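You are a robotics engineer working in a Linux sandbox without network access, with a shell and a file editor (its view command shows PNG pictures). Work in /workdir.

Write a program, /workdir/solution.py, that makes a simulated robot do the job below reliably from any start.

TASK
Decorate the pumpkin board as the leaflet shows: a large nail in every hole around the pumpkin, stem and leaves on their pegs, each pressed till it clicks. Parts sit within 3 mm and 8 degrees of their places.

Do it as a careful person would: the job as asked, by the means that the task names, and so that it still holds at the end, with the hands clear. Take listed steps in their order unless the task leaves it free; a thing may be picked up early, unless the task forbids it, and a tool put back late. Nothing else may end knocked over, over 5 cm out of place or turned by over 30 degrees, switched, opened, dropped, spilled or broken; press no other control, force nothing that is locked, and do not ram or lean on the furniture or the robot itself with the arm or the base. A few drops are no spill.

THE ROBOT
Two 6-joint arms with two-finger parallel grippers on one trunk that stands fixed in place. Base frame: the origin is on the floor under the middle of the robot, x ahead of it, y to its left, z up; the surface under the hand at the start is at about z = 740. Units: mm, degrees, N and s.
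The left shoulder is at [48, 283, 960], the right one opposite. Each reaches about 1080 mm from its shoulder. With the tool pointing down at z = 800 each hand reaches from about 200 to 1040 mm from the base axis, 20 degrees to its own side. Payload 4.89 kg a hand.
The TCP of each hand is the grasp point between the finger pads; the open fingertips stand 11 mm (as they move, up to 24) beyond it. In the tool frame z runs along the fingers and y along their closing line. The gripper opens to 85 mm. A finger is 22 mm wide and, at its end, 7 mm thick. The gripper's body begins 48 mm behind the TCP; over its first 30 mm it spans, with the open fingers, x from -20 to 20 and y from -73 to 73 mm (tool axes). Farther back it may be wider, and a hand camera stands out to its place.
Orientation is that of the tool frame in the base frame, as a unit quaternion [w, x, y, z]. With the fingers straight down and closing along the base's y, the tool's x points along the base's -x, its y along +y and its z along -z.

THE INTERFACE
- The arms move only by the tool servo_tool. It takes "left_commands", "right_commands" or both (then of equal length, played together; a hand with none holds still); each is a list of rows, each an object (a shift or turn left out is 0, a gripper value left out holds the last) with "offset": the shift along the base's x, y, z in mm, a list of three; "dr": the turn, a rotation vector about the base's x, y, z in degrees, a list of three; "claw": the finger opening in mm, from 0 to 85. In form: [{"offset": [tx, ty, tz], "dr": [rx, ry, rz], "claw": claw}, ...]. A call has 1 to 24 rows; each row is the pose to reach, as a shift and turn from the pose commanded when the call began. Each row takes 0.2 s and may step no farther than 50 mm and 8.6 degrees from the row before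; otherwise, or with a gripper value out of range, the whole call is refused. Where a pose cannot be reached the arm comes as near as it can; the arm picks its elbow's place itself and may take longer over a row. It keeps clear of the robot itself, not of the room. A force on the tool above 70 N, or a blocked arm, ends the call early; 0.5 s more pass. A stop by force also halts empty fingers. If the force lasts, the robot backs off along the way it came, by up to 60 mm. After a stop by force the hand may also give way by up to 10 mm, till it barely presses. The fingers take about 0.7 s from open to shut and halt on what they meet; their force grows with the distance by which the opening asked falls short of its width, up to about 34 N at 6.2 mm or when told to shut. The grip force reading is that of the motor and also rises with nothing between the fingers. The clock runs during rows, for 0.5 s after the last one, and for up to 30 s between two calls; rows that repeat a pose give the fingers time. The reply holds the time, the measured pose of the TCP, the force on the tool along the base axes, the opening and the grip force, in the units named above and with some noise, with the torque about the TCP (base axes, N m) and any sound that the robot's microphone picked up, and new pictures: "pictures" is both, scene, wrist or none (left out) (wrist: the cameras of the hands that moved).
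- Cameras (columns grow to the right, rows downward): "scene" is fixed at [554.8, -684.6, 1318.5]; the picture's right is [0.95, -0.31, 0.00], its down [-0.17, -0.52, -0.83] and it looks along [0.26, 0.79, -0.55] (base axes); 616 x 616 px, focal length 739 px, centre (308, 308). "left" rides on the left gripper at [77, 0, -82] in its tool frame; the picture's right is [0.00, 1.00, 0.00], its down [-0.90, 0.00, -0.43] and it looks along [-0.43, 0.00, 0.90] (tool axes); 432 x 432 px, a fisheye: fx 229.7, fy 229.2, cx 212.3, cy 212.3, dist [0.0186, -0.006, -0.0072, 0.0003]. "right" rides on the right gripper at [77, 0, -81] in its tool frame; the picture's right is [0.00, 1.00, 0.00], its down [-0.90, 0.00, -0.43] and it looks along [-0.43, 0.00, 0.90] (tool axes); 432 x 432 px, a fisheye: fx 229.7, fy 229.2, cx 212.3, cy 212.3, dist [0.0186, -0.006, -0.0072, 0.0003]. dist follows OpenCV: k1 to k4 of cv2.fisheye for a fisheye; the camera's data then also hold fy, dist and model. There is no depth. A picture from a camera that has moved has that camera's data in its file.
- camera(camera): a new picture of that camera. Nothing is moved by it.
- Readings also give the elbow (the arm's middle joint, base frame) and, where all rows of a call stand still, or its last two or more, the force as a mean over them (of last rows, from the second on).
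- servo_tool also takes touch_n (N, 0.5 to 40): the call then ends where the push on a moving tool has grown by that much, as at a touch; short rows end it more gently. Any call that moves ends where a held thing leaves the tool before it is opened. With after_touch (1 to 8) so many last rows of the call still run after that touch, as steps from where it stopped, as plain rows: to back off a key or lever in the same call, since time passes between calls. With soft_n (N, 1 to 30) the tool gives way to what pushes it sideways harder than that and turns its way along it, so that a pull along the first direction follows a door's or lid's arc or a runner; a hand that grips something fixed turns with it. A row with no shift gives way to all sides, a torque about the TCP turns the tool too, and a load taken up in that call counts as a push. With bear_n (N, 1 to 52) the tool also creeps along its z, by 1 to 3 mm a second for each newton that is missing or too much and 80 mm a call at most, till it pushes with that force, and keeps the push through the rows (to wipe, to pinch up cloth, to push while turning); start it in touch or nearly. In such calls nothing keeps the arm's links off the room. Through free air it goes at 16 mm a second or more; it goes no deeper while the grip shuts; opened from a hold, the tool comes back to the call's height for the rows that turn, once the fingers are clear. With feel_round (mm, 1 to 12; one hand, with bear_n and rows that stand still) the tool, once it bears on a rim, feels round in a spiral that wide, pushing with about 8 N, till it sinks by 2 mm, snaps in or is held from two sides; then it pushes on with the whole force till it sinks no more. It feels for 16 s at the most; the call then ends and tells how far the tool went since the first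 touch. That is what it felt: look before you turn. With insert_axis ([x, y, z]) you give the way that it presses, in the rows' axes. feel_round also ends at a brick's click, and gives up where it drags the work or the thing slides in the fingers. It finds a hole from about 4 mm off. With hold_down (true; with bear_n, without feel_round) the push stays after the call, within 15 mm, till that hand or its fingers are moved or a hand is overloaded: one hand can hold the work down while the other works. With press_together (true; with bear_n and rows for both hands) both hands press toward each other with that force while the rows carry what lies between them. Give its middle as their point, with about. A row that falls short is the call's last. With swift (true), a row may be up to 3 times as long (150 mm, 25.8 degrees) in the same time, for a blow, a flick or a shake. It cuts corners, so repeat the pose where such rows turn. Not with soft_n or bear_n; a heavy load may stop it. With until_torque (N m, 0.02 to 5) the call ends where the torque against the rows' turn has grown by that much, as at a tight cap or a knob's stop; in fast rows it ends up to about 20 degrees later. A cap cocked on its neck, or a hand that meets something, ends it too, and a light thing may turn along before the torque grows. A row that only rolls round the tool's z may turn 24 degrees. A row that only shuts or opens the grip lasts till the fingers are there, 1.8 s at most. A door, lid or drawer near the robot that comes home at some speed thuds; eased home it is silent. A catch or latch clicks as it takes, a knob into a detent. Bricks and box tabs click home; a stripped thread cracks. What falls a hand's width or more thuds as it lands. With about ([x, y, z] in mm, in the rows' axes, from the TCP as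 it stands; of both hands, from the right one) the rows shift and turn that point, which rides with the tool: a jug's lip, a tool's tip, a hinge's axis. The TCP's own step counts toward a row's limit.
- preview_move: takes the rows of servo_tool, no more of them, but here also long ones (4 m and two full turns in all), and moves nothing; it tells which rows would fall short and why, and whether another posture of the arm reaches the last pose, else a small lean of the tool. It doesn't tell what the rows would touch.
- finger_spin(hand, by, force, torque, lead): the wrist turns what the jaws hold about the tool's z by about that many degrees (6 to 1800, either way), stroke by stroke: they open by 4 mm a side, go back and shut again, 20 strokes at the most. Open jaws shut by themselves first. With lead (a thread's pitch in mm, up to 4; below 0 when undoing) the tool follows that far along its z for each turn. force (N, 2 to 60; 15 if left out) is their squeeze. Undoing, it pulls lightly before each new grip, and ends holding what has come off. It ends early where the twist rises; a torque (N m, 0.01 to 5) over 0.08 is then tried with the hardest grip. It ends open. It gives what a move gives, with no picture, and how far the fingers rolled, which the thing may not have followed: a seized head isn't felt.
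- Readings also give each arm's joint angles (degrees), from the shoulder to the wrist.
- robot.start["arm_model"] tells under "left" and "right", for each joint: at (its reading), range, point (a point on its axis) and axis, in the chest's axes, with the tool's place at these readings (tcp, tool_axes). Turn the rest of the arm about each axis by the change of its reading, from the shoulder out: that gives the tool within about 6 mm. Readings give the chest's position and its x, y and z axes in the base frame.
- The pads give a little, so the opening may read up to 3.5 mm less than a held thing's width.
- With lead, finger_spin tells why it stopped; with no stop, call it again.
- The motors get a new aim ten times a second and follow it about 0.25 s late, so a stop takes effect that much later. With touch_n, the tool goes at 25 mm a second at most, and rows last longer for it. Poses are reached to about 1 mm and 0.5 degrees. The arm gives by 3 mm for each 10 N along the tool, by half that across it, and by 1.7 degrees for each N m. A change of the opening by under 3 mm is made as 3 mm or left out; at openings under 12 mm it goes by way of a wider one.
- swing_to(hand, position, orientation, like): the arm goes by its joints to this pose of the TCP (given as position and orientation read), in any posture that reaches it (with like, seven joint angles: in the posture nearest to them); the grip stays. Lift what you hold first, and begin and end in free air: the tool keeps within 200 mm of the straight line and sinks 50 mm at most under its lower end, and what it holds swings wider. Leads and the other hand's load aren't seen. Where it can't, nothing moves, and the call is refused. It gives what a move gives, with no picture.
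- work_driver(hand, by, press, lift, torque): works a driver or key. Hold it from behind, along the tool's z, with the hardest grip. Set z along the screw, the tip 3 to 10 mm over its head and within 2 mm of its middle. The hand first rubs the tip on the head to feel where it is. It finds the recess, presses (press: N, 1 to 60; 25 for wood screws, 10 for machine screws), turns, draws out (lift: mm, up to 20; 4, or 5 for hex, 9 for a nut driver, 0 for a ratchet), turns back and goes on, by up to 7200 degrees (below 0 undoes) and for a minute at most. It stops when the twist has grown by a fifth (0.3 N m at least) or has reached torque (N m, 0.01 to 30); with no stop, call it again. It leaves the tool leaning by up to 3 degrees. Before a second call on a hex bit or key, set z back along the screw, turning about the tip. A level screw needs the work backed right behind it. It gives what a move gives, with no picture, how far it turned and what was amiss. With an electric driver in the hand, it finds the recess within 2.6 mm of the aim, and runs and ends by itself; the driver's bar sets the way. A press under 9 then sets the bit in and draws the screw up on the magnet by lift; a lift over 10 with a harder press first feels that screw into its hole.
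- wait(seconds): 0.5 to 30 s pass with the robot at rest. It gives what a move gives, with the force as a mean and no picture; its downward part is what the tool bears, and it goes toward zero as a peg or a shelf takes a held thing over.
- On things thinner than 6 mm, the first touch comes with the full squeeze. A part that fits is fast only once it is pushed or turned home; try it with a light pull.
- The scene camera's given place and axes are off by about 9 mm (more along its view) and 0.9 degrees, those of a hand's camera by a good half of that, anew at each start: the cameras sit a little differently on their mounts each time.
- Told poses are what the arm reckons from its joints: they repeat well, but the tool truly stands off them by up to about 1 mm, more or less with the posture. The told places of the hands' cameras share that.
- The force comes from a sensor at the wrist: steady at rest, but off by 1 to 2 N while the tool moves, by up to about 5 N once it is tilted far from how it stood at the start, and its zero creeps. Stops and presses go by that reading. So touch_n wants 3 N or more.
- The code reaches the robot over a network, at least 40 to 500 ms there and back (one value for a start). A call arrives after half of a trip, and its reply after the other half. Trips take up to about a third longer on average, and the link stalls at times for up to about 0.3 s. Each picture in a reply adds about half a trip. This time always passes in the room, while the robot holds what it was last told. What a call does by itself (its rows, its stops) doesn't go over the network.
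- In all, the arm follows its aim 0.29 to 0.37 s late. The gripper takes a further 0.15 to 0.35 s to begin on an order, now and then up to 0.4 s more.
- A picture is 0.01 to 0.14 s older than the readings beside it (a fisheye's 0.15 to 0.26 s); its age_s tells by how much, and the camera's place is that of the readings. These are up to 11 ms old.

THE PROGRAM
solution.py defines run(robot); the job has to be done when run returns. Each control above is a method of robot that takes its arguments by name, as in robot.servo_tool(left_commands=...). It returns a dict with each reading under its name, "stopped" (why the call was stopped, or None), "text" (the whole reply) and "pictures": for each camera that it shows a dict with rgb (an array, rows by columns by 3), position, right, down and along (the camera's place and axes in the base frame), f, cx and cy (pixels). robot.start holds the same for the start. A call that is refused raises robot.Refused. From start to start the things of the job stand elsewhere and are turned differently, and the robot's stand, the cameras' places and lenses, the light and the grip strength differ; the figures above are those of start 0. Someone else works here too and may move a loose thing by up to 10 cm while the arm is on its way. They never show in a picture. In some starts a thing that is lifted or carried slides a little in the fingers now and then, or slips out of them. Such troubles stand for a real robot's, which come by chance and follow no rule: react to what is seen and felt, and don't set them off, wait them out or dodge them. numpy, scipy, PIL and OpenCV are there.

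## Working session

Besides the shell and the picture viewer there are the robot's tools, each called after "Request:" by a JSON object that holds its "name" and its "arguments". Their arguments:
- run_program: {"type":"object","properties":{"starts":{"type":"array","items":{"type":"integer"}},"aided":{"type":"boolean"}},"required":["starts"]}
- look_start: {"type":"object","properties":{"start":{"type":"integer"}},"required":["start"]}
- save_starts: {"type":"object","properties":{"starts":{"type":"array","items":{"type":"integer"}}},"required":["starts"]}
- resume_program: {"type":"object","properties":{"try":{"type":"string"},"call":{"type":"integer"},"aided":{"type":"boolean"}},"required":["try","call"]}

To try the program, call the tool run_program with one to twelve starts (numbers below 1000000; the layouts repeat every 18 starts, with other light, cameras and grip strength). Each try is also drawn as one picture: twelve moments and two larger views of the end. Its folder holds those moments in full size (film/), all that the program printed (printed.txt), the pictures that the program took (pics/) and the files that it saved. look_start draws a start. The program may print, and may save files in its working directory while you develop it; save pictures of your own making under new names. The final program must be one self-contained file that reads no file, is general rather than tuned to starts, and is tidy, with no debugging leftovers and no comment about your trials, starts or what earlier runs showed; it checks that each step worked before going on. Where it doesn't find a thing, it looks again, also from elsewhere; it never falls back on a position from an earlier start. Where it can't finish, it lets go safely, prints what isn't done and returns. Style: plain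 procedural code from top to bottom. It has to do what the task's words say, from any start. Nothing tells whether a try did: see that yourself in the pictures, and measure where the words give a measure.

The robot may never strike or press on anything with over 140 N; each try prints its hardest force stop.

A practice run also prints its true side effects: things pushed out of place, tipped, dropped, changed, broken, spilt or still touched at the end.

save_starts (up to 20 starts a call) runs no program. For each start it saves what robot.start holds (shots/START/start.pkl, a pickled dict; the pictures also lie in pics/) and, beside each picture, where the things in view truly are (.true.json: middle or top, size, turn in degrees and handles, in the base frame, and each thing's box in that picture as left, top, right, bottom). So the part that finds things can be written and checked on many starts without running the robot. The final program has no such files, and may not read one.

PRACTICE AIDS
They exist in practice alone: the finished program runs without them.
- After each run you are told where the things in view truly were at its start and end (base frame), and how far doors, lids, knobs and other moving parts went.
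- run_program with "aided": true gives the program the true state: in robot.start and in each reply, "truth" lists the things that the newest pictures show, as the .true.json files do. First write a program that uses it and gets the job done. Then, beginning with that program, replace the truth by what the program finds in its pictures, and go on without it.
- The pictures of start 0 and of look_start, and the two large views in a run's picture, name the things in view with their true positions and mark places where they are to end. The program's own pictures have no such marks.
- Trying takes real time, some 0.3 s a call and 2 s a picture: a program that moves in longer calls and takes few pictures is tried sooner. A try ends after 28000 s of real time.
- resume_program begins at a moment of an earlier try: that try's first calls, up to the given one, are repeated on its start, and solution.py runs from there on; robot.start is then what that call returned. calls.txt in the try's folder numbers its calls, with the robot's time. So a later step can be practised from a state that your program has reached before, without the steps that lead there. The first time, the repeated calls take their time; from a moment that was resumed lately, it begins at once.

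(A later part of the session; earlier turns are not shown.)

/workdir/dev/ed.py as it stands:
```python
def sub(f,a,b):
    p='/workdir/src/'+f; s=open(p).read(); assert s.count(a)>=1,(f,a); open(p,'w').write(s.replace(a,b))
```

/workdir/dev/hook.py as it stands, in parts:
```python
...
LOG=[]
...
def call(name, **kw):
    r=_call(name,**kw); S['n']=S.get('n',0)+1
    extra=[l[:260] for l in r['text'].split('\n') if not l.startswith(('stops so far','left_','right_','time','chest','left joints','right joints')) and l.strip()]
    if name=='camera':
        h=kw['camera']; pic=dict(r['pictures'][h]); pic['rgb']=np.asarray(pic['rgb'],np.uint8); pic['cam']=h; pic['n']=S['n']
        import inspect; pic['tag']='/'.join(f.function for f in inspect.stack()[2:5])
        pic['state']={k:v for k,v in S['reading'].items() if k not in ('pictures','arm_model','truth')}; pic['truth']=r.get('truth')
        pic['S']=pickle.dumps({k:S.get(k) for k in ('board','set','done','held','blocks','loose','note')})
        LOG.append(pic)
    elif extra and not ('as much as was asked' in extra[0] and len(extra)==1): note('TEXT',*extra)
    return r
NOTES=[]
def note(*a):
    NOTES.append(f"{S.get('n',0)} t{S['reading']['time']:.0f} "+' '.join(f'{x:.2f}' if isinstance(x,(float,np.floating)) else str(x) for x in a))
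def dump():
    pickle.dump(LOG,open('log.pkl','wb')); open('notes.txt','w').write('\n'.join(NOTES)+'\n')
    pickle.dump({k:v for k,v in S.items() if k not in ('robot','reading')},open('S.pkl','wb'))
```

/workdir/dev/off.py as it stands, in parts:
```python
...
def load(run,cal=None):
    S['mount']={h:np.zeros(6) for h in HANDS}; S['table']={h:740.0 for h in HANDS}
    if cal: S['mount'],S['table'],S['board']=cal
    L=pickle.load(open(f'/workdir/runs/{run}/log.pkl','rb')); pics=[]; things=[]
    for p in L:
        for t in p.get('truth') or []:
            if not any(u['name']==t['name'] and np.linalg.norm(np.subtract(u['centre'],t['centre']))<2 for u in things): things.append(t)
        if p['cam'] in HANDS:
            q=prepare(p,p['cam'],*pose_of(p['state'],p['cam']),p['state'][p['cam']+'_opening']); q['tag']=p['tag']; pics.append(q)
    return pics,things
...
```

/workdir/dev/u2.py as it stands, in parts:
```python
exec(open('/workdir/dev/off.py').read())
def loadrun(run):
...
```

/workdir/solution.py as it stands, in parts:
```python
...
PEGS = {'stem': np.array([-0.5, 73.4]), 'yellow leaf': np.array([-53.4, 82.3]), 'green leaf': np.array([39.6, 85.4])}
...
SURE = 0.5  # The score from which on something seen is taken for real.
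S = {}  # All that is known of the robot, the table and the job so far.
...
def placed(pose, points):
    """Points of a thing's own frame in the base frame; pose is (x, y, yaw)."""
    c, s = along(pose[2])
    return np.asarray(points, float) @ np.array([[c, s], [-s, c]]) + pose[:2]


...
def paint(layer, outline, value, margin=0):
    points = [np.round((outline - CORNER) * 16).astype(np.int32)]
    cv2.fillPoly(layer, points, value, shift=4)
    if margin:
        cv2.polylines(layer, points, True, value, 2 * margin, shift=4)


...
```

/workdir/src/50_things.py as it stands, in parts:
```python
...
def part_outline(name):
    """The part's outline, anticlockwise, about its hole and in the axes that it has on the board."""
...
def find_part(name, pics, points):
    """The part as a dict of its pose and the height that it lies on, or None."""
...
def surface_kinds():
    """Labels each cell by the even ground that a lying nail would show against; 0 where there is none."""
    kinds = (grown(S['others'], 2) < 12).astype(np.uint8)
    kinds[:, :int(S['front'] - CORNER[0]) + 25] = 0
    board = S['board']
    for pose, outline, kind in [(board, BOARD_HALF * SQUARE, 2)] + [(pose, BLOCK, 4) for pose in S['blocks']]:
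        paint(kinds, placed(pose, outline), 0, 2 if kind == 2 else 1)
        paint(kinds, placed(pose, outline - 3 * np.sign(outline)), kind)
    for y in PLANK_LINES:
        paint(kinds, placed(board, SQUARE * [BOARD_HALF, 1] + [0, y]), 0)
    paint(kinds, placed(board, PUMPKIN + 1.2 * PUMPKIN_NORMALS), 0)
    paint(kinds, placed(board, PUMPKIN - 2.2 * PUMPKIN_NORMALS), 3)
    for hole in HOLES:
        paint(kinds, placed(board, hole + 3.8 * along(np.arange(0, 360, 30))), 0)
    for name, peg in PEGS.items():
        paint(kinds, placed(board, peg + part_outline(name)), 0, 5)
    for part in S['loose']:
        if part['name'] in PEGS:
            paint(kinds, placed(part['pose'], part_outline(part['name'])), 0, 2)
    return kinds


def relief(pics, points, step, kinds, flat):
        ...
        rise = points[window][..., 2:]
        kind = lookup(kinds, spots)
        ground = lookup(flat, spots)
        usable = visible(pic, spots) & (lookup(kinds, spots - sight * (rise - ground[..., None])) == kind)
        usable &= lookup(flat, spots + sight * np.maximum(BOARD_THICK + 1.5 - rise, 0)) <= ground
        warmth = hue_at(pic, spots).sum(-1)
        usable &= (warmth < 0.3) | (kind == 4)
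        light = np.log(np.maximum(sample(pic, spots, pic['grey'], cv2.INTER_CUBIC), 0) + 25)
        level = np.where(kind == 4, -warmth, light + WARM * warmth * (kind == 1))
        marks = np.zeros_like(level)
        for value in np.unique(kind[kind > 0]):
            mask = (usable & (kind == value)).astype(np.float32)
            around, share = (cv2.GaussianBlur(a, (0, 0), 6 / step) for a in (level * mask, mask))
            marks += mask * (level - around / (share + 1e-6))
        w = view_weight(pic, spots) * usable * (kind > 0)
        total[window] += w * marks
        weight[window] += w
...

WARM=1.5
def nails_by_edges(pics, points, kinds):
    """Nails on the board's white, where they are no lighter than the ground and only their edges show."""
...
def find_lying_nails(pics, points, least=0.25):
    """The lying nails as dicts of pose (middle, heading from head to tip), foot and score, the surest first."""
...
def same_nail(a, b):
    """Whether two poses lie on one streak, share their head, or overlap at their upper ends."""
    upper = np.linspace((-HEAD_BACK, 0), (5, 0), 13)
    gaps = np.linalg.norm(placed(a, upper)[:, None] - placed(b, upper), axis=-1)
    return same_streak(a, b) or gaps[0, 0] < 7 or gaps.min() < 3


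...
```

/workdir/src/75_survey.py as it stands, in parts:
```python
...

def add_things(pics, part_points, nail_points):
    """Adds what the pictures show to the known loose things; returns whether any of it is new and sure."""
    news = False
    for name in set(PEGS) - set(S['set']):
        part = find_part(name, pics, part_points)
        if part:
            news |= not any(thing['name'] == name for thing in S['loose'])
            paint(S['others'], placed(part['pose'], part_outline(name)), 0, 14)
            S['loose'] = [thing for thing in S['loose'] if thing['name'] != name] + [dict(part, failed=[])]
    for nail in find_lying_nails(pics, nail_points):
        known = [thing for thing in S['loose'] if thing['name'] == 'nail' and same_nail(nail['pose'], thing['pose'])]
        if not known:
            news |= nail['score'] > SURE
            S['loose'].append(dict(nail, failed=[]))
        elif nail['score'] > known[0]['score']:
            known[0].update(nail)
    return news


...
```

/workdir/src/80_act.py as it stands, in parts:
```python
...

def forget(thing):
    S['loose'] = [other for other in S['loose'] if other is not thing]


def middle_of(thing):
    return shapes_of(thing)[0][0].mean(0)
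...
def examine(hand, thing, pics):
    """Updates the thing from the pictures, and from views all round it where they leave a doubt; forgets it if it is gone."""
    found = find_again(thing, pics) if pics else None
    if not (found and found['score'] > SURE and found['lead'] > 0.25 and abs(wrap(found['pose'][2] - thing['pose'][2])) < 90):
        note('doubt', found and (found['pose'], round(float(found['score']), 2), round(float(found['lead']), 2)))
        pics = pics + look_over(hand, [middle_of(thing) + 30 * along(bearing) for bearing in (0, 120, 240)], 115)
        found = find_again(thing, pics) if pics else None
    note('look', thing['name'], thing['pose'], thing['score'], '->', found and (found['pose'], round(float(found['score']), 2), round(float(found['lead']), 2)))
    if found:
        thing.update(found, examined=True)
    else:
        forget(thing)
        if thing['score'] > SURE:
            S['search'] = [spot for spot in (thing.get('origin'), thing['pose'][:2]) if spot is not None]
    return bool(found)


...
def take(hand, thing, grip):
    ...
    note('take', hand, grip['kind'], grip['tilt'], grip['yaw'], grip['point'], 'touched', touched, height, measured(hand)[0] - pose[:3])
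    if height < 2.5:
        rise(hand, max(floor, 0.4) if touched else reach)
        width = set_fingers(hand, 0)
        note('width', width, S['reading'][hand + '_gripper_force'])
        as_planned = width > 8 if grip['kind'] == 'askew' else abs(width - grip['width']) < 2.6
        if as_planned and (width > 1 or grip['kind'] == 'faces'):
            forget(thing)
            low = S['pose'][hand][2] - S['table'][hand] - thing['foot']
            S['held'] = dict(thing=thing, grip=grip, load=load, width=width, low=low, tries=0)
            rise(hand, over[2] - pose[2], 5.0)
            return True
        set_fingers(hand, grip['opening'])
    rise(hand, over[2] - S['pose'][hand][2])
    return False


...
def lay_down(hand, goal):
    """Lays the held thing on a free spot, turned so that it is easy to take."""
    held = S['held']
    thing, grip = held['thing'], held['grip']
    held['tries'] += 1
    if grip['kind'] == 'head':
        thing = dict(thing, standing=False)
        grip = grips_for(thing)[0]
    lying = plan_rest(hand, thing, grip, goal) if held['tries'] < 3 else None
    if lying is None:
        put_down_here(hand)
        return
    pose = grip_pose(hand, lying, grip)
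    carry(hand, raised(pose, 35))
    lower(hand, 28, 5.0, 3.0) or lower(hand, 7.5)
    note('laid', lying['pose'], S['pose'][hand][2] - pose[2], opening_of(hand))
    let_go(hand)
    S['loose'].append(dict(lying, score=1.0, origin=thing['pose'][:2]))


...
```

View /workdir/v/b.png

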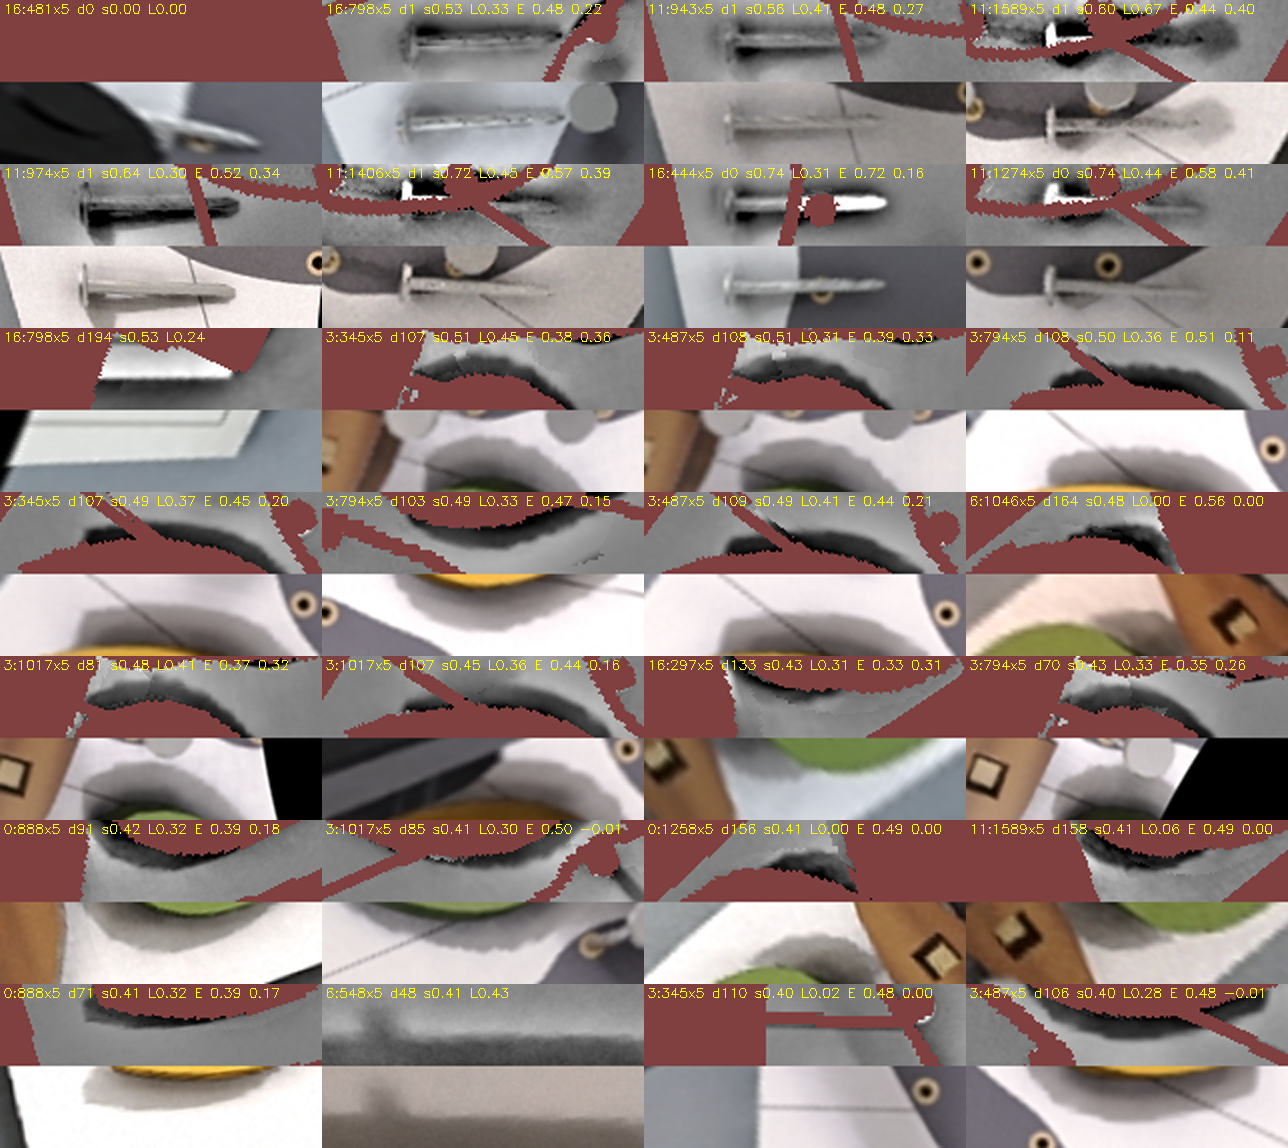

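```bash
cd /workdir; python3 - <<'EOF'
exec(open('/workdir/dev/ed.py').read())
sub('50_things.py',"WARM=1.5\n","\n")
sub('50_things.py',"light + WARM * warmth","light + 1.5 * warmth")
sub('50_things.py',"        if part['name'] in PEGS:\n","        if part['name'] in PEGS and part['score'] > SURE:\n")
sub('75_survey.py','''def add_things(pics, part_points, nail_points):
    """Adds what the pictures show to the known loose things; returns whether any of it is new and sure."""
    news = False
    for name in set(PEGS) - set(S['set']):
        part = find_part(name, pics, part_points)
        if part:
            news |= not any(thing['name'] == name for thing in S['loose'])
            paint(S['others'], placed(part['pose'], part_outline(name)), 0, 14)
            S['loose'] = [thing for thing in S['loose'] if thing['name'] != name] + [dict(part, failed=[])]
    for nail in find_lying_nails(pics, nail_points):
        known = [thing for thing in S['loose'] if thing['name'] == 'nail' and same_nail(nail['pose'], thing['pose'])]
        if not known:
            news |= nail['score'] > SURE
            S['loose'].append(dict(nail, failed=[]))
        elif nail['score'] > known[0]['score']:
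            known[0].update(nail)
    return news
''','''def remember(found):
    """Adds a thing to the known loose ones, or freshens its record; returns whether it is new and sure."""
    known = [thing for thing in S['loose'] if thing['name'] == found['name']
             and (found['name'] != 'nail' or same_nail(found['pose'], thing['pose']))]
    if not known:
        known = [dict(score=0.0, failed=[])]
        S['loose'] += known
    thing = max(known, key=lambda thing: thing['score'])
    news = found['score'] > SURE >= thing['score']
    if found['score'] >= thing['score']:
        thing.update(found)
    return news


def forget(thing):
    """The thing is no longer there; its record stays for the grips that have failed at its place."""
    thing.update(score=0.0, examined=True)


def add_things(pics, part_points, nail_points):
    """Remembers what the pictures show; returns whether any of it is new and sure."""
    news = False
    for name in PEGS:
        part = name not in S['set'] and find_part(name, pics, part_points)
        if part:
            paint(S['others'], placed(part['pose'], part_outline(name)), 0, 14)
            news |= remember(part)
    for nail in find_lying_nails(pics, nail_points):
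        news |= remember(nail)
    return news
''')
sub('80_act.py','''def forget(thing):
    S['loose'] = [other for other in S['loose'] if other is not thing]


''','')
sub('80_act.py','''        forget(thing)
        if thing['score'] > SURE:
            S['search'] = [spot for spot in (thing.get('origin'), thing['pose'][:2]) if spot is not None]
''','''        if thing['score'] > SURE:
            S['search'] = [spot for spot in (thing.get('origin'), thing['pose'][:2]) if spot is not None]
        forget(thing)
''')
sub('80_act.py','''            forget(thing)
            low = S['pose'][hand][2] - S['table'][hand] - thing['foot']
            S['held'] = dict(thing=thing, grip=grip, load=load, width=width, low=low, tries=0)
''','''            low = S['pose'][hand][2] - S['table'][hand] - thing['foot']
            S['held'] = dict(thing=dict(thing), grip=grip, load=load, width=width, low=low, tries=0)
            forget(thing)
''')
sub('80_act.py',"S['loose'].append(dict(lying, score=1.0, origin=thing['pose'][:2]))","S['loose'].append(dict(lying, score=1.0, origin=thing['pose'][:2]))")
EOF
sed -n '/def set_fingers/,/return/p' src/70_arm.py
cat > dev/tail.py <<'EOF'
_run=run
def run(robot):
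    import resource
    t=time.process_time()
    try: _run(robot)
    finally:
        dump(); print('cpu',round(time.process_time()-t),'MB',resource.getrusage(resource.RUSAGE_SELF).ru_maxrss//1024,'pics',len(LOG),'surveys',S.get('surveys'),'trouble',sum('TROUBLE' in n for n in NOTES))
EOF
python3 - <<'EOF'
p='/workdir/dev/hook.py'; s=open(p).read()
s=s.replace("        LOG.append(pic)\n","        LOG.append(S['n'])\n        with open('log.seq','ab') as f: pickle.dump(pic,f)\n        open('notes.txt','w').write('\\n'.join(NOTES)+'\\n')\n")
s=s.replace("pickle.dump(LOG,open('log.pkl','wb')); ","")
s=s.replace("""    elif extra and not ('as much as was asked' in extra[0] and len(extra)==1): note('TEXT',*extra)""","""    else:
        extra=[l for l in extra if 'as much as was asked' not in l and not l.startswith('stops so far') and l!='heard: snap']
        if extra: note('TEXT',*extra)""")
open(p,'w').write(s)
p='/workdir/dev/off.py'; s=open(p).read()
s+='''
def read_log(run):
    import os
    f=f'/workdir/runs/{run}/log.seq'
    if not os.path.exists(f): return pickle.load(open(f'/workdir/runs/{run}/log.pkl','rb'))
    L=[]; f=open(f,'rb')
    while True:
        try: L.append(pickle.load(f))
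        except EOFError: return L
'''
open(p,'w').write(s)
for n in ('u1','u2'):
    p=f'/workdir/dev/{n}.py'; s=open(p).read(); s=s.replace("L=pickle.load(open(f'/workdir/runs/{run}/log.pkl','rb'))","L=read_log(run)"); open(p,'w').write(s)
EOF
ls -la runs/015_start3/log.pkl; bash dev/b.sh src/90_run.py dev/tail.py; python3 -m pyflakes solution.py 2>&1 | head
```

```text
def set_fingers(hand, opening):
    if call('servo_tool', **{hand + '_commands': [{'claw': float(opening)}]})['stopped']:
        take_bearings(hand)
    return opening_of(hand)
-rw-r--r-- 1 agent agent 269920125 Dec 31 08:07 runs/015_start3/log.pkl
python3.13: No module named pyflakes
```

Request:
{"name": "run_program", "arguments": {"starts": [19,20,22,23,30,33], "aided": true}}

```text
start 19: the program ran to its end; ended at 2412 s after 986 calls; force stops 0; side effects: none; picture: runs/016_start19/film.png
truly, at the start (base frame, mm): drilled pumpkin board middle [634.0, 15.0, 753.0], turned 174.0 degrees; large nail middle [806.0, 77.0, 743.0], turned 103.0 degrees; large nail middle [911.0, 197.0, 743.0], turned 114.0 degrees; large nail middle [823.0, 136.0, 743.0], turned 66.0 degrees; large nail middle [721.0, 371.0, 743.0], turned -151.0 degrees; large nail middle [836.0, 19.0, 743.0], turned 58.0 degrees; large nail middle [622.0, 292.0, 743.0], turned 78.0 degrees; large nail middle [819.0, -83.0, 743.0], turned -3.0 degrees; large nail middle [885.0, -117.0, 743.0], turned 127.0 degrees; large nail middle [897.0, -184.0, 743.0], turned -54.0 degrees; large nail middle [877.0, -257.0, 743.0], turned 119.0 degrees; large nail middle [666.0, -254.0, 743.0], turned 163.0 degrees; large nail middle [852.0, -34.0, 743.0], turned -92.0 degrees; large nail middle [650.0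, -182.0, 743.0], turned 133.0 degrees; large nail middle [764.0, -266.0, 743.0], turned -73.0 degrees; curly stem middle [944.0, 105.0, 746.0], turned -95.0 degrees
truly, at the end (base frame, mm): drilled pumpkin board middle [632.0, 15.0, 753.0], turned 174.0 degrees; large nail middle [687.0, -36.0, 766.0], turned 165.0 degrees; large nail middle [599.0, -35.0, 766.0], turned 133.0 degrees; large nail middle [732.0, 49.0, 766.0], turned 175.0 degrees; large nail middle [564.0, 97.0, 766.0], turned 176.0 degrees; large nail middle [730.0, 16.0, 766.0], turned 146.0 degrees; large nail middle [546.0, 4.0, 766.0], turned 165.0 degrees; large nail middle [653.0, -42.0, 766.0], turned 135.0 degrees; large nail middle [628.0, 111.0, 766.0], turned 125.0 degrees; large nail middle [537.0, 36.0, 766.0], turned -166.0 degrees; large nail middle [661.0, 107.0, 766.0], turned -91.0 degrees; large nail middle [719.0, 81.0, 766.0], turned -164.0 degrees; large nail middle [712.0, -13.0, 766.0], turned -175.0 degrees; large nail middle [596.0, 109.0, 766.0], turned -85.0 degrees; large nail middle [545.0, 69.0, 766.0], turned -165.0 degrees; large nail middle [569.0, -22.0, 766.0], turned 165.0 degrees
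Done: every part and nail has clicked home.
cpu 118 MB 471 pics 168 surveys [0] trouble 0

start 20: the program ran to its end; ended at 1801 s after 838 calls; force stops 0; side effects: none; picture: runs/016_start20/film.png
truly, at the start (base frame, mm): drilled pumpkin board middle [831.0, 19.0, 753.0], turned 7.0 degrees; large nail middle [585.0, 93.0, 743.0], turned 76.0 degrees; large nail middle [552.0, 233.0, 743.0], turned -163.0 degrees; large nail middle [558.0, 292.0, 743.0], turned -113.0 degrees; large nail middle [872.0, 217.0, 743.0], turned -10.0 degrees; large nail middle [662.0, 63.0, 743.0], turned 64.0 degrees; large nail middle [656.0, 287.0, 743.0], turned -144.0 degrees; large nail middle [719.0, 284.0, 743.0], turned 24.0 degrees; large nail middle [776.0, 337.0, 743.0], turned 39.0 degrees; large nail middle [906.0, -175.0, 743.0], turned 94.0 degrees; large nail middle [638.0, -83.0, 743.0], turned -161.0 degrees; large nail middle [593.0, -34.0, 743.0], turned -107.0 degrees; large nail middle [854.0, -273.0, 743.0], turned -117.0 degrees; large nail middle [589.0, -155.0, 743.0], turned -170.0 degrees; large nail middle [791.0, -263.0, 743.0], turned -121.0 degrees; large nail middle [553.0, -131.0, 743.0], turned 154.0 degrees
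truly, at the end (base frame, mm): drilled pumpkin board middle [831.0, 19.0, 753.0], turned 7.0 degrees; large nail middle [916.0, -45.0, 766.0], turned -177.0 degrees; large nail middle [767.0, 57.0, 766.0], turned 104.0 degrees; large nail middle [798.0, 70.0, 766.0], turned 115.0 degrees; large nail middle [885.0, 70.0, 766.0], turned 115.0 degrees; large nail middle [852.0, 75.0, 766.0], turned -177.0 degrees; large nail middle [742.0, -37.0, 766.0], turned 144.0 degrees; large nail middle [857.0, -73.0, 766.0], turned 176.0 degrees; large nail middle [736.0, -3.0, 766.0], turned 176.0 degrees; large nail middle [913.0, 50.0, 766.0], turned 165.0 degrees; large nail middle [929.0, 20.0, 766.0], turned -175.0 degrees; large nail middle [929.0, -14.0, 766.0], turned -145.0 degrees; large nail middle [824.0, -77.0, 766.0], turned 144.0 degrees; large nail middle [792.0, -79.0, 766.0], turned 135.0 degrees; large nail middle [888.0, -64.0, 766.0], turned -155.0 degrees; large nail middle [761.0, -64.0, 766.0], turned 166.0 degrees
Done: every part and nail has clicked home.
cpu 110 MB 473 pics 159 surveys [0] trouble 0

start 22: the program ran to its end; ended at 2507 s after 1012 calls; force stops 0; side effects: none; picture: runs/016_start22/film.png
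truly, at the start (base frame, mm): drilled pumpkin board middle [827.0, 16.0, 753.0], turned -93.0 degrees; large nail middle [513.0, 182.0, 743.0], turned -173.0 degrees; large nail middle [571.0, 65.0, 743.0], turned 162.0 degrees; large nail middle [654.0, 267.0, 743.0], turned 119.0 degrees; large nail middle [705.0, 305.0, 743.0], turned 121.0 degrees; large nail middle [889.0, 316.0, 743.0], turned 92.0 degrees; large nail middle [646.0, 123.0, 743.0], turned 107.0 degrees; large nail middle [782.0, 182.0, 743.0], turned -54.0 degrees; large nail middle [656.0, 73.0, 743.0], turned 79.0 degrees; large nail middle [556.0, 122.0, 743.0], turned -82.0 degrees; large nail middle [907.0, -276.0, 743.0], turned -56.0 degrees; large nail middle [604.0, -98.0, 743.0], turned 137.0 degrees; large nail middle [637.0, -229.0, 743.0], turned 61.0 degrees; large nail middle [660.0, -143.0, 743.0], turned -11.0 degrees; large nail middle [624.0, 14.0, 743.0], turned -120.0 degrees; large nail middle [725.0, -243.0, 743.0], turned 48.0 degrees
truly, at the end (base frame, mm): drilled pumpkin board middle [827.0, 16.0, 753.0], turned -93.0 degrees; large nail middle [851.0, 97.0, 766.0], turned -157.0 degrees; large nail middle [812.0, -80.0, 766.0], turned 137.0 degrees; large nail middle [737.0, 71.0, 766.0], turned 174.0 degrees; large nail middle [821.0, 114.0, 766.0], turned 93.0 degrees; large nail middle [757.0, 99.0, 766.0], turned 146.0 degrees; large nail middle [844.0, -69.0, 766.0], turned 145.0 degrees; large nail middle [875.0, 74.0, 766.0], turned -75.0 degrees; large nail middle [879.0, -14.0, 766.0], turned 177.0 degrees; large nail middle [732.0, 6.0, 766.0], turned -148.0 degrees; large nail middle [734.0, 40.0, 766.0], turned -156.0 degrees; large nail middle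 [750.0, -56.0, 766.0], turned -105.0 degrees; large nail middle [787.0, 114.0, 766.0], turned 124.0 degrees; large nail middle [883.0, 40.0, 766.0], turned -16.0 degrees; large nail middle [868.0, -45.0, 766.0], turned 176.0 degrees; large nail middle [779.0, -74.0, 766.0], turned 166.0 degrees
Done: every part and nail has clicked home.
cpu 151 MB 469 pics 195 surveys [0] trouble 4

start 23: the program ran to its end; ended at 2557 s after 1216 calls; force stops 0; side effects: none; picture: runs/016_start23/film.png
truly, at the start (base frame, mm): drilled pumpkin board middle [772.0, 2.0, 753.0], turned 89.0 degrees; large nail middle [933.0, 269.0, 743.0], turned 66.0 degrees; large nail middle [708.0, 169.0, 743.0], turned 108.0 degrees; large nail middle [944.0, 137.0, 743.0], turned 60.0 degrees; large nail middle [656.0, 339.0, 743.0], turned -153.0 degrees; large nail middle [916.0, 202.0, 743.0], turned 9.0 degrees; large nail middle [549.0, 186.0, 743.0], turned 153.0 degrees; large nail middle [635.0, 181.0, 743.0], turned 143.0 degrees; large nail middle [840.0, 319.0, 743.0], turned -97.0 degrees; large nail middle [624.0, -284.0, 743.0], turned -156.0 degrees; large nail middle [939.0, -70.0, 743.0], turned 61.0 degrees; large nail middle [952.0, -176.0, 743.0], turned -15.0 degrees; large nail middle [560.0, -92.0, 743.0], turned -100.0 degrees; large nail middle [954.0, -301.0, 743.0], turned 51.0 degrees; large nail middle [775.0, -243.0, 743.0], turned -154.0 degrees; large nail middle [596.0, -177.0, 743.0], turned -148.0 degrees
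truly, at the end (base frame, mm): drilled pumpkin board middle [774.0, 2.0, 753.0], turned 89.0 degrees; large nail middle [817.0, -94.0, 766.0], turned 165.0 degrees; large nail middle [721.0, 30.0, 766.0], turned 165.0 degrees; large nail middle [754.0, 87.0, 766.0], turned 176.0 degrees; large nail middle [719.0, -24.0, 766.0], turned 143.0 degrees; large nail middle [848.0, 78.0, 766.0], turned -125.0 degrees; large nail middle [847.0, -78.0, 766.0], turned -155.0 degrees; large nail middle [785.0, 99.0, 766.0], turned 116.0 degrees; large nail middle [783.0, -95.0, 766.0], turned 135.0 degrees; large nail middle [753.0, -80.0, 766.0], turned 132.0 degrees; large nail middle [730.0, 62.0, 766.0], turned 145.0 degrees; large nail middle [869.0, 16.0, 766.0], turned -176.0 degrees; large nail middle [819.0, 94.0, 766.0], turned 115.0 degrees; large nail middle [728.0, -57.0, 766.0], turned -146.0 degrees; large nail middle [863.0, 48.0, 766.0], turned -134.0 degrees; large nail middle [868.0, -18.0, 766.0], turned -146.0 degrees
Done: every part and nail has clicked home.
cpu 137 MB 470 pics 217 surveys [0] trouble 2

start 30: the program ran to its end; ended at 4443 s after 2233 calls; force stops 0; side effects: none; picture: runs/016_start30/film.png
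truly, at the start (base frame, mm): drilled pumpkin board middle [810.0, 25.0, 753.0], turned -90.0 degrees; large nail middle [958.0, 106.0, 743.0], turned -100.0 degrees; large nail middle [639.0, -70.0, 743.0], turned -88.0 degrees; large nail middle [635.0, 232.0, 743.0], turned 88.0 degrees; large nail middle [817.0, 308.0, 743.0], turned 94.0 degrees; large nail middle [516.0, 193.0, 743.0], turned -143.0 degrees; large nail middle [635.0, 138.0, 743.0], turned 154.0 degrees; large nail middle [720.0, 248.0, 767.0], turned 66.0 degrees; large nail middle [792.0, 368.0, 743.0], turned 136.0 degrees; large nail middle [526.0, -12.0, 743.0], turned -146.0 degrees; large nail middle [676.0, -259.0, 743.0], turned -98.0 degrees; large nail middle [627.0, -178.0, 743.0], turned 156.0 degrees; large nail middle [545.0, -235.0, 743.0], turned 161.0 degrees; large nail middle [969.0, -252.0, 743.0], turned -4.0 degrees; large nail middle [612.0, 20.0, 743.0], turned 138.0 degrees; curly stem middle [903.0, -204.0, 746.0], turned 75.0 degrees
truly, at the end (base frame, mm): drilled pumpkin board middle [809.0, 25.0, 753.0], turned -90.0 degrees; large nail middle [854.0, -35.0, 766.0], turned -144.0 degrees; large nail middle [830.0, -60.0, 766.0], turned -176.0 degrees; large nail middle [721.0, -22.0, 766.0], turned -172.0 degrees; large nail middle [715.0, 43.0, 766.0], turned 145.0 degrees; large nail middle [798.0, 121.0, 766.0], turned -85.0 degrees; large nail middle [765.0, -68.0, 766.0], turned -168.0 degrees; large nail middle [921.0, 284.0, 773.0], turned 11.0 degrees; large nail middle [829.0, 107.0, 766.0], turned -146.0 degrees; large nail middle [717.0, 75.0, 766.0], turned 145.0 degrees; large nail middle [735.0, 104.0, 766.0], turned 149.0 degrees; large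 nail middle [736.0, -52.0, 766.0], turned -143.0 degrees; large nail middle [863.0, -3.0, 766.0], turned -146.0 degrees; large nail middle [715.0, 10.0, 766.0], turned -172.0 degrees; large nail middle [854.0, 84.0, 766.0], turned -142.0 degrees; large nail middle [765.0, 120.0, 766.0], turned -61.0 degrees
Not done: nail 16
cpu 508 MB 517 pics 663 surveys [0, 2, 18, 18] trouble 0

start 33: the program ran to its end; ended at 1792 s after 910 calls; force stops 0; side effects: none; picture: runs/016_start33/film.png
truly, at the start (base frame, mm): drilled pumpkin board middle [796.0, 13.0, 753.0], turned -89.0 degrees; large nail middle [869.0, 178.0, 743.0], turned -24.0 degrees; large nail middle [779.0, 354.0, 743.0], turned -180.0 degrees; large nail middle [593.0, 38.0, 743.0], turned -131.0 degrees; large nail middle [772.0, 205.0, 766.0], turned 50.0 degrees; large nail middle [534.0, 252.0, 743.0], turned 26.0 degrees; large nail middle [612.0, -100.0, 743.0], turned -140.0 degrees; large nail middle [718.0, 338.0, 743.0], turned 145.0 degrees; large nail middle [521.0, 193.0, 743.0], turned 137.0 degrees; large nail middle [606.0, 142.0, 743.0], turned -169.0 degrees; large nail middle [724.0, -259.0, 743.0], turned 159.0 degrees; large nail middle [943.0, -179.0, 743.0], turned -67.0 degrees; large nail middle [961.0, -243.0, 743.0], turned -23.0 degrees; large nail middle [596.0, -51.0, 743.0], turned -95.0 degrees; large nail middle [967.0, 20.0, 743.0], turned 53.0 degrees; large nail middle [569.0, -146.0, 743.0], turned 162.0 degrees
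truly, at the end (base frame, mm): drilled pumpkin board middle [795.0, 14.0, 753.0], turned -89.0 degrees; large nail middle [849.0, -13.0, 766.0], turned 147.0 degrees; large nail middle [813.0, 96.0, 766.0], turned -144.0 degrees; large nail middle [817.0, -70.0, 766.0], turned 145.0 degrees; large nail middle [840.0, -45.0, 766.0], turned 29.0 degrees; large nail middle [839.0, 74.0, 766.0], turned -166.0 degrees; large nail middle [753.0, -80.0, 766.0], turned 165.0 degrees; large nail middle [782.0, 110.0, 766.0], turned -74.0 degrees; large nail middle [749.0, 108.0, 766.0], turned 125.0 degrees; large nail middle [723.0, -64.0, 766.0], turned 135.0 degrees; large nail middle [702.0, 63.0, 766.0], turned 180.0 degrees; large nail middle [701.0, -3.0, 766.0], turned -145.0 degrees; large nail middle [719.0, 91.0, 766.0], turned -174.0 degrees; large nail middle [787.0, -84.0, 766.0], turned 164.0 degrees; large nail middle [849.0, 41.0, 766.0], turned 165.0 degrees; large nail middle [700.0, 31.0, 766.0], turned -143.0 degrees
Done: every part and nail has clicked home.
cpu 111 MB 474 pics 161 surveys [0] trouble 0
```

```bash
cd /workdir; grep -E "TROUBLE|TEXT|no plan|cannot|no way|search|doubt" runs/016_start30/notes.txt | cut -c1-170 | head -50; grep SURVEY runs/016_start30/notes.txt | cut -c1-700
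```

```text
221 t452 cannot grip
221 t452 no plan [939.69 244.6  212.22] 1.00
221 t452 no plan [939.69 244.6  212.22] 1.00
410 t818 doubt None
423 t842 doubt (array([913.86, 109.21, 104.  ]), 0.44, 0.12)
447 t889 doubt None
454 t896 search [540. 100.]
464 t906 search [912.9  115.16]
474 t924 no plan [914.16  -4.36 292.  ] 0.50
522 t1038 no plan [914.16  -4.36 292.  ] 0.50
568 t1138 no plan [914.16  -4.36 292.  ] 0.50
595 t1194 no plan [914.16  -4.36 292.  ] 0.50
653 t1306 no plan [914.16  -4.36 292.  ] 0.50
698 t1395 no plan [914.16  -4.36 292.  ] 0.50
756 t1511 no plan [914.16  -4.36 292.  ] 0.50
803 t1609 no plan [914.16  -4.36 292.  ] 0.50
863 t1732 no plan [914.16  -4.36 292.  ] 0.50
907 t1826 no plan [914.16  -4.36 292.  ] 0.50
942 t1896 no plan [914.16  -4.36 292.  ] 0.50
987 t1995 no plan [914.16  -4.36 292.  ] 0.50
993 t2005 doubt (array([ 968.93, -252.91,  288.29]), 0.99, 0.25)
1051 t2138 no plan [914.16  -4.36 292.  ] 0.50
1084 t2204 no plan [914.16  -4.36 292.  ] 0.50
1138 t2317 no plan [914.16  -4.36 292.  ] 0.50
1191 t2423 no plan [914.16  -4.36 292.  ] 0.50
1191 t2423 doubt None
1201 t2443 doubt None
1216 t2477 doubt (array([913.06, 110.76, 104.  ]), 0.45, 0.09)
1243 t2539 doubt None
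1250 t2546 search [580. 140.]
1260 t2556 search [912.22 112.09]
1270 t2571 doubt None
1278 t2594 doubt None
1286 t2614 doubt None
1292 t2624 doubt None
1298 t2630 doubt None
1308 t2654 doubt None
1314 t2661 doubt None
1323 t2682 doubt None
1330 t2697 no plan [910.09   1.65 304.  ] 0.40
1335 t2706 doubt (array([912.75, 113.73, 284.  ]), 0.39, 0.22)
1361 t2769 doubt None
1368 t2776 search [580. 140.]
1378 t2786 search [912.75 111.67]
1388 t2801 doubt None
1394 t2816 no plan [910.68   0.6  300.  ] 0.43
1394 t2816 no plan [717.84  88.26  80.  ] 0.34
1400 t2832 doubt (array([739.15, 116.02, 268.  ]), 0.31, 0.24)
1407 t2842 no plan [910.68   0.6  300.  ] 0.43
1407 t2842 no plan [717.84  88.26  80.  ] 0.34
115 t204 SURVEY [('st', [918.0, -200.0, 77.0], 1.0), ('ye', [608.0, 82.0, 1.0], 1.0), ('gr', [895.0, 218.0, 274.0], 1.0), ('na', [516.0, 192.0, 149.0], 1.09), ('na', [627.0, -179.0, 224.0], 1.06), ('na', [792.0, 368.0, 204.0], 1.05), ('na', [800.0, -243.0, 333.0], 1.04), ('na', [527.0, -12.0, 282.0], 1.04), ('na', [612.0, 19.0, 206.0], 1.03), ('na', [969.0, -253.0, 288.0], 1.03), ('na', [635.0, 138.0, 222.0], 1.01), ('na', [634.0, 232.0, 156.0], 0.99), ('na', [817.0, 307.0, 162.0], 0.98), ('na', [640.0, -71.0, 340.0], 0.79), ('na', [860.0, -133.0, 31.0], 0.72), ('na', [676.0, -260.0, 330.0], 0.7), ('na', [959.0, 106.0, 193.0], 0.57), ('na', [546.0, -235.0, 91.0], 0.47), ('na', [945.0, 84.0, 
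366 t689 SURVEY [('gr', [939.0, 245.0, 212.0], 1.0), ('na', [634.0, 232.0, 156.0], 1.07), ('na', [969.0, -254.0, 288.0], 1.05), ('na', [800.0, -243.0, 333.0], 1.05), ('na', [527.0, -13.0, 281.0], 1.04), ('na', [612.0, 19.0, 206.0], 1.03), ('na', [516.0, 192.0, 149.0], 1.03), ('na', [817.0, 308.0, 162.0], 1.02), ('na', [793.0, 368.0, 205.0], 0.98), ('na', [635.0, 138.0, 222.0], 0.96), ('na', [627.0, -178.0, 224.0], 0.95), ('na', [638.0, -70.0, 340.0], 0.94), ('na', [677.0, -261.0, 330.0], 0.89), ('na', [861.0, -133.0, 31.0], 0.8), ('na', [545.0, -236.0, 93.0], 0.75), ('na', [958.0, 106.0, 192.0], 0.63), ('na', [914.0, 112.0, 280.0], 0.48), ('na', [946.0, 122.0, 92.0], 0.36), ('na', [675.0, -8
1624 t3221 SURVEY [('na', [914.0, 113.0, 284.0], 0.47), ('na', [816.0, -75.0, 24.0], 0.42), ('na', [915.0, -5.0, 292.0], 0.39), ('na', [717.0, 184.0, 2.0], 0.33), ('na', [738.0, 118.0, 80.0], 0.31), ('na', [720.0, 159.0, -0.0], 0.31), ('na', [836.0, 122.0, 48.0], 0.29), ('na', [809.0, 142.0, 52.0], 0.28), ('na', [771.0, 136.0, 48.0], 0.25)]
2013 t3971 SURVEY [('na', [913.0, 112.0, 288.0], 0.45), ('na', [921.0, 21.0, 52.0], 0.44), ('na', [814.0, -76.0, 20.0], 0.4), ('na', [810.0, 143.0, 52.0], 0.37), ('na', [957.0, 165.0, 35.0], 0.36), ('na', [916.0, 191.0, 306.0], 0.35), ('na', [912.0, -5.0, 304.0], 0.32), ('na', [835.0, 124.0, 92.0], 0.32), ('na', [739.0, 119.0, 84.0], 0.28), ('na', [860.0, 100.0, 260.0], 0.27), ('na', [852.0, -47.0, 52.0], 0.27), ('na', [734.0, 128.0, 88.0], 0.26), ('na', [930.0, 169.0, 353.0], 0.25), ('na', [798.0, 236.0, 0.0], 0.94)]
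```

View /workdir/runs/016_start30/film.png

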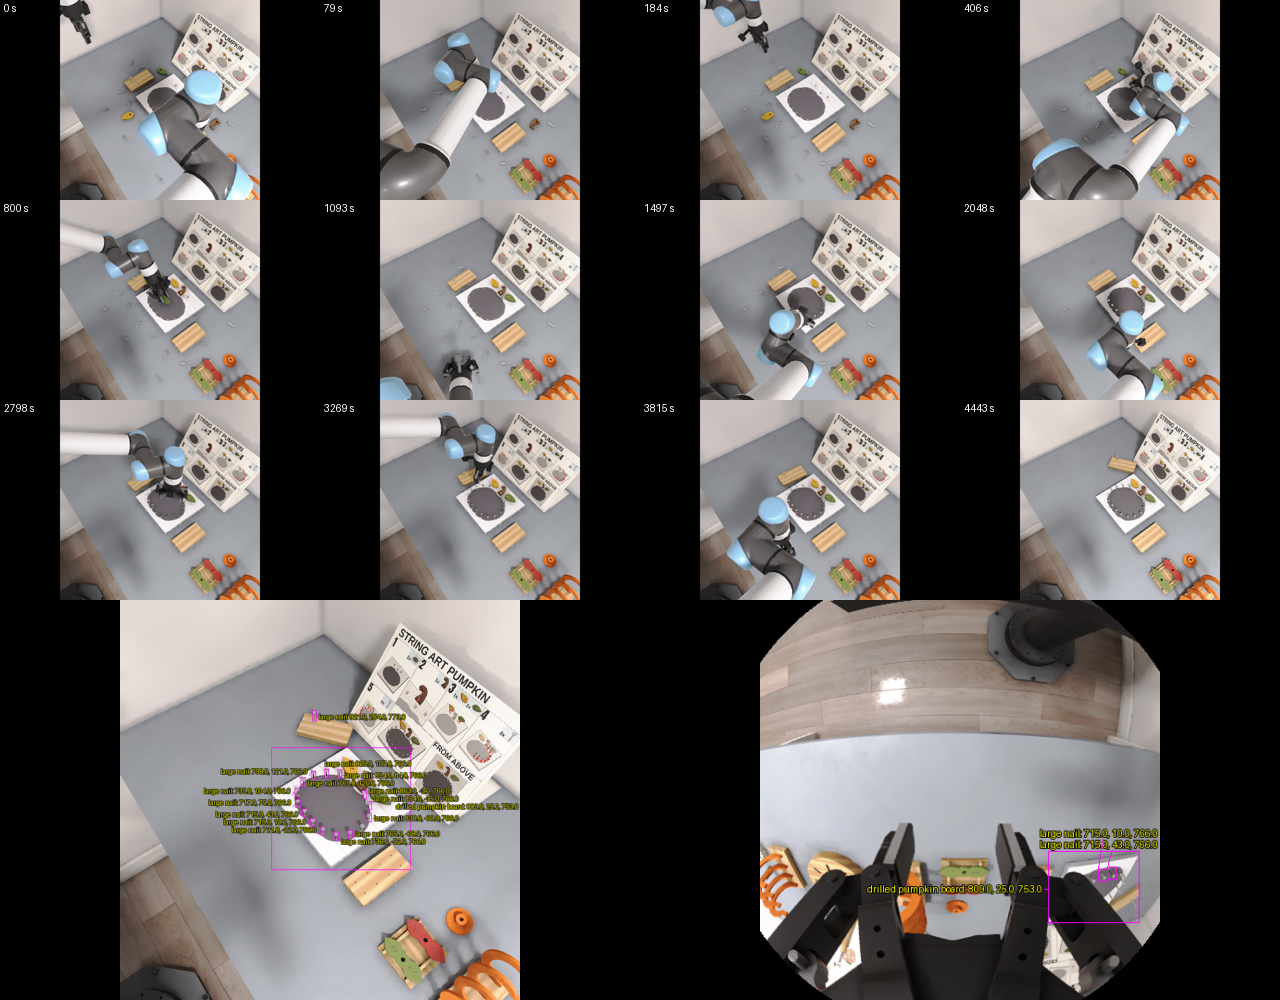

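```bash
cd /workdir; grep -n -E "GOAL.*head -3|GOAL.* -34" runs/016_start30/notes.txt | head; echo; awk '$1>=1407' runs/016_start30/notes.txt | grep -v SURVEY | grep -v -E "doubt|no plan" | cut -c1-170 | head -70; echo; grep -B3 -A14 -E "head -34" runs/016_start33/notes.txt | cut -c1-170
```

```text
436:2013 t3971 GOAL 15 left head -34.00 True

1407 t2842 look nail [740.55 117.73 272.  ] 0.30 -> None
1407 t2842 GOAL 15 left faces 20 False
1420 t2871 look nail [911.88 113.35 288.  ] 0.43 -> (array([912.49, 111.38, 284.  ]), 0.6, 0.22)
1426 t2891 take left faces 20 270 [-11.     0.    26.18] touched False -1.50 [ 0.16 -2.65 -1.58]
1428 t2893 width 0.00 35.40
1432 t2908 laid [580. 140.  40.] -0.50 0.00
1434 t2911 GOAL 15 left head 50.00 True
1446 t2926 look nail [580. 140.  40.] 1.00 -> None
1446 t2926 search [580. 140.]
1456 t2935 search [912.49 111.38]
1466 t2950 GOAL 15 left faces 10 False
1479 t2982 look nail [804.92 125.08 340.  ] 0.34 -> None
1630 t3259 look nail [913.66 112.89 284.  ] 0.47 -> (array([912.98, 113.54, 284.  ]), 0.55, 0.33)
1630 t3259 GOAL 15 left faces 10 False
1645 t3294 look nail [912.98 113.54 284.  ] 0.55 -> (array([912.5 , 113.88, 284.  ]), 0.41, 0.13)
1651 t3314 take left faces 10 270 [-8.    0.   26.18] touched False -1.50 [ 0.26 -2.72 -1.99]
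1653 t3317 width 0.00 35.30
1657 t3330 laid [580. 160.  40.] -0.50 0.00
1659 t3334 GOAL 15 left head 50.00 True
1671 t3349 look nail [580. 160.  40.] 1.00 -> None
1671 t3349 search [580. 160.]
1681 t3358 search [912.5  113.88]
1701 t3400 look nail [816.35 -74.67  24.  ] 0.42 -> None
1708 t3416 look nail [913.06  -3.38 300.  ] 0.39 -> (array([918.59,  20.39,  44.  ]), 0.43, 0.35)
1719 t3441 look nail [717.2   86.41  84.  ] 0.39 -> (array([720.46,  95.43,  80.  ]), 0.32, 0.28)
1725 t3450 look nail [736.39 120.46  80.  ] 0.37 -> None
1731 t3459 look nail [1015.23  249.32   22.43] 0.34 -> None
1740 t3486 look nail [716.62 183.52   2.34] 0.33 -> None
1746 t3492 look nail [719.66 158.53  -0.41] 0.31 -> None
1752 t3498 look nail [712.01  49.46 236.  ] 0.29 -> None
1758 t3508 look nail [836.01 121.6   48.  ] 0.29 -> None
1764 t3517 look nail [809.42 141.82  52.  ] 0.28 -> None
1771 t3532 look nail [853.08 168.61  -3.54] 0.27 -> None
1777 t3545 look nail [771.2  135.55  48.  ] 0.25 -> None
1777 t3545 GOAL 15 left faces 20 False
1790 t3571 look nail [911.72 114.53 292.  ] 0.39 -> (array([912.53, 114.55, 284.  ]), 0.48, 0.3)
1797 t3594 take left faces 20 270 [-11.     0.    26.18] touched False -1.50 [-0.17 -2.42 -2.38]
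1799 t3596 width 0.00 34.90
1803 t3610 laid [580. 160.  40.] -0.50 0.00
1805 t3614 GOAL 15 left head 50.00 True
1817 t3629 look nail [580. 160.  40.] 1.00 -> None
1817 t3629 search [580. 160.]
1827 t3638 search [912.53 114.55]
1845 t3677 look nail [969.64 235.7  173.42] 0.30 -> None
1854 t3697 look nail [862.39 -22.5  240.  ] 0.28 -> None
1854 t3697 GOAL 15 right shank 10 False
1868 t3727 look nail [736.21 119.47  80.  ] 0.38 -> None
2013 t3971 GOAL 15 left head -34.00 True
2026 t4020 look nail [797.9  236.38   0.  ] 0.94 -> None
2026 t4020 search [797.9  236.38]
2044 t4059 look nail [911.59 119.38 288.  ] 0.45 -> (array([912.26, 113.89, 284.  ]), 0.49, 0.22)
2051 t4075 look nail [921.17  21.37  52.  ] 0.44 -> (array([912.56,  -4.19, 304.  ]), 0.38, 0.14)
2062 t4096 look nail [813.98 -75.56  20.  ] 0.40 -> (array([814.03, -72.87,  20.  ]), 0.33, 0.19)
2071 t4113 look nail [834.64 122.12 264.  ] 0.40 -> (array([834.16, 119.56,  80.  ]), 0.34, 0.28)
2077 t4121 look nail [840.31 170.68 360.57] 0.37 -> None
2083 t4127 look nail [809.74 142.69  52.  ] 0.37 -> (array([835.28, 120.14, 236.  ]), 0.31, 0.15)
2089 t4136 look nail [956.87 165.03  34.71] 0.36 -> None
2095 t4142 look nail [915.61 190.98 306.17] 0.35 -> None
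2106 t4172 look nail [912.07  -4.93 304.  ] 0.32 -> (array([913.98,  -6.03, 296.  ]), 0.52, 0.42)
2116 t4194 look nail [738.13 119.07 260.  ] 0.32 -> (array([739.23, 117.27,  88.  ]), 0.35, 0.07)
2122 t4202 look nail [773.52 136.9   64.  ] 0.30 -> (array([769.11, 134.8 ,  88.  ]), 0.35, 0.2)
2128 t4212 look nail [858.65 102.27 256.  ] 0.29 -> (array([859.24,  97.92,  84.  ]), 0.31, 0.07)
2137 t4229 look nail [851.9  -46.97  52.  ] 0.27 -> None
2146 t4251 look nail [733.58 128.17  88.  ] 0.26 -> (array([741.85, 116.15, 244.  ]), 0.38, 0.32)
2154 t4271 look nail [930.41 169.05 353.19] 0.25 -> None
2154 t4271 GOAL 15 left faces 10 False
2169 t4309 look nail [912.26 113.89 284.  ] 0.49 -> (array([912.05, 114.03, 288.  ]), 0.43, 0.37)
2175 t4331 take left faces 10 270 [-11.     0.    26.18] touched False -1.50 [-0.26 -3.34 -2.61]
2177 t4333 width 0.00 35.20
2181 t4348 laid [580. 160.  40.] -0.50 0.00

287 t572 nail 0 yaw -20.00 drop -0.36 True [-0.51 -0.1 ]
289 t577 probe (0, 0) 2.40 [0.76 0.26]
290 t582 pushed 12.40 [1.07 0.27] True [-0.5, -0.8, 13.4]
292 t586 GOAL 1 left head -34.00 True
297 t592 look nail [771.39 204.75   0.  ] 0.76 -> (array([770.44, 205.33,   0.  ]), 0.97, 1.0)
301 t599 take left head -34.00 0 [-7.3  0.  20.6] touched False 0.00 [ 0.43 -0.03  0.74]
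303 t602 width 10.70 28.20
306 t607 board [793.98  13.38 271.24]
311 t615 nail 1 yaw -20.00 drop 0.54 True [0.13 0.01]
313 t619 probe (0, 0) 0.20 [-0.31  0.55]
316 t624 probe (1.8, 0) 4.50 [-0.35  0.12]
317 t629 pushed 12.60 [-0.06 -0.09] True [-3.3, -0.6, 16.0]
319 t633 GOAL 2 left head 50.00 True
326 t645 look nail [592.52  37.46 296.71] 0.88 -> (array([592.49,  37.4 , 296.15]), 0.95, 0.6)
330 t653 take left head 50.00 180 [-7.3  0.  20.6] touched True 0.08 [-0.03  0.19 -0.2 ]
332 t656 width 10.40 27.30
336 t665 board [794.15  13.23 271.25]
341 t673 nail 2 yaw -20.00 drop -0.36 True [ 0.33 -0.19]
343 t678 probe (0, 0) 4.50 [0.36 0.86]
344 t683 pushed 12.50 [0.72 0.14] True [-0.4, -0.2, 15.5]
```

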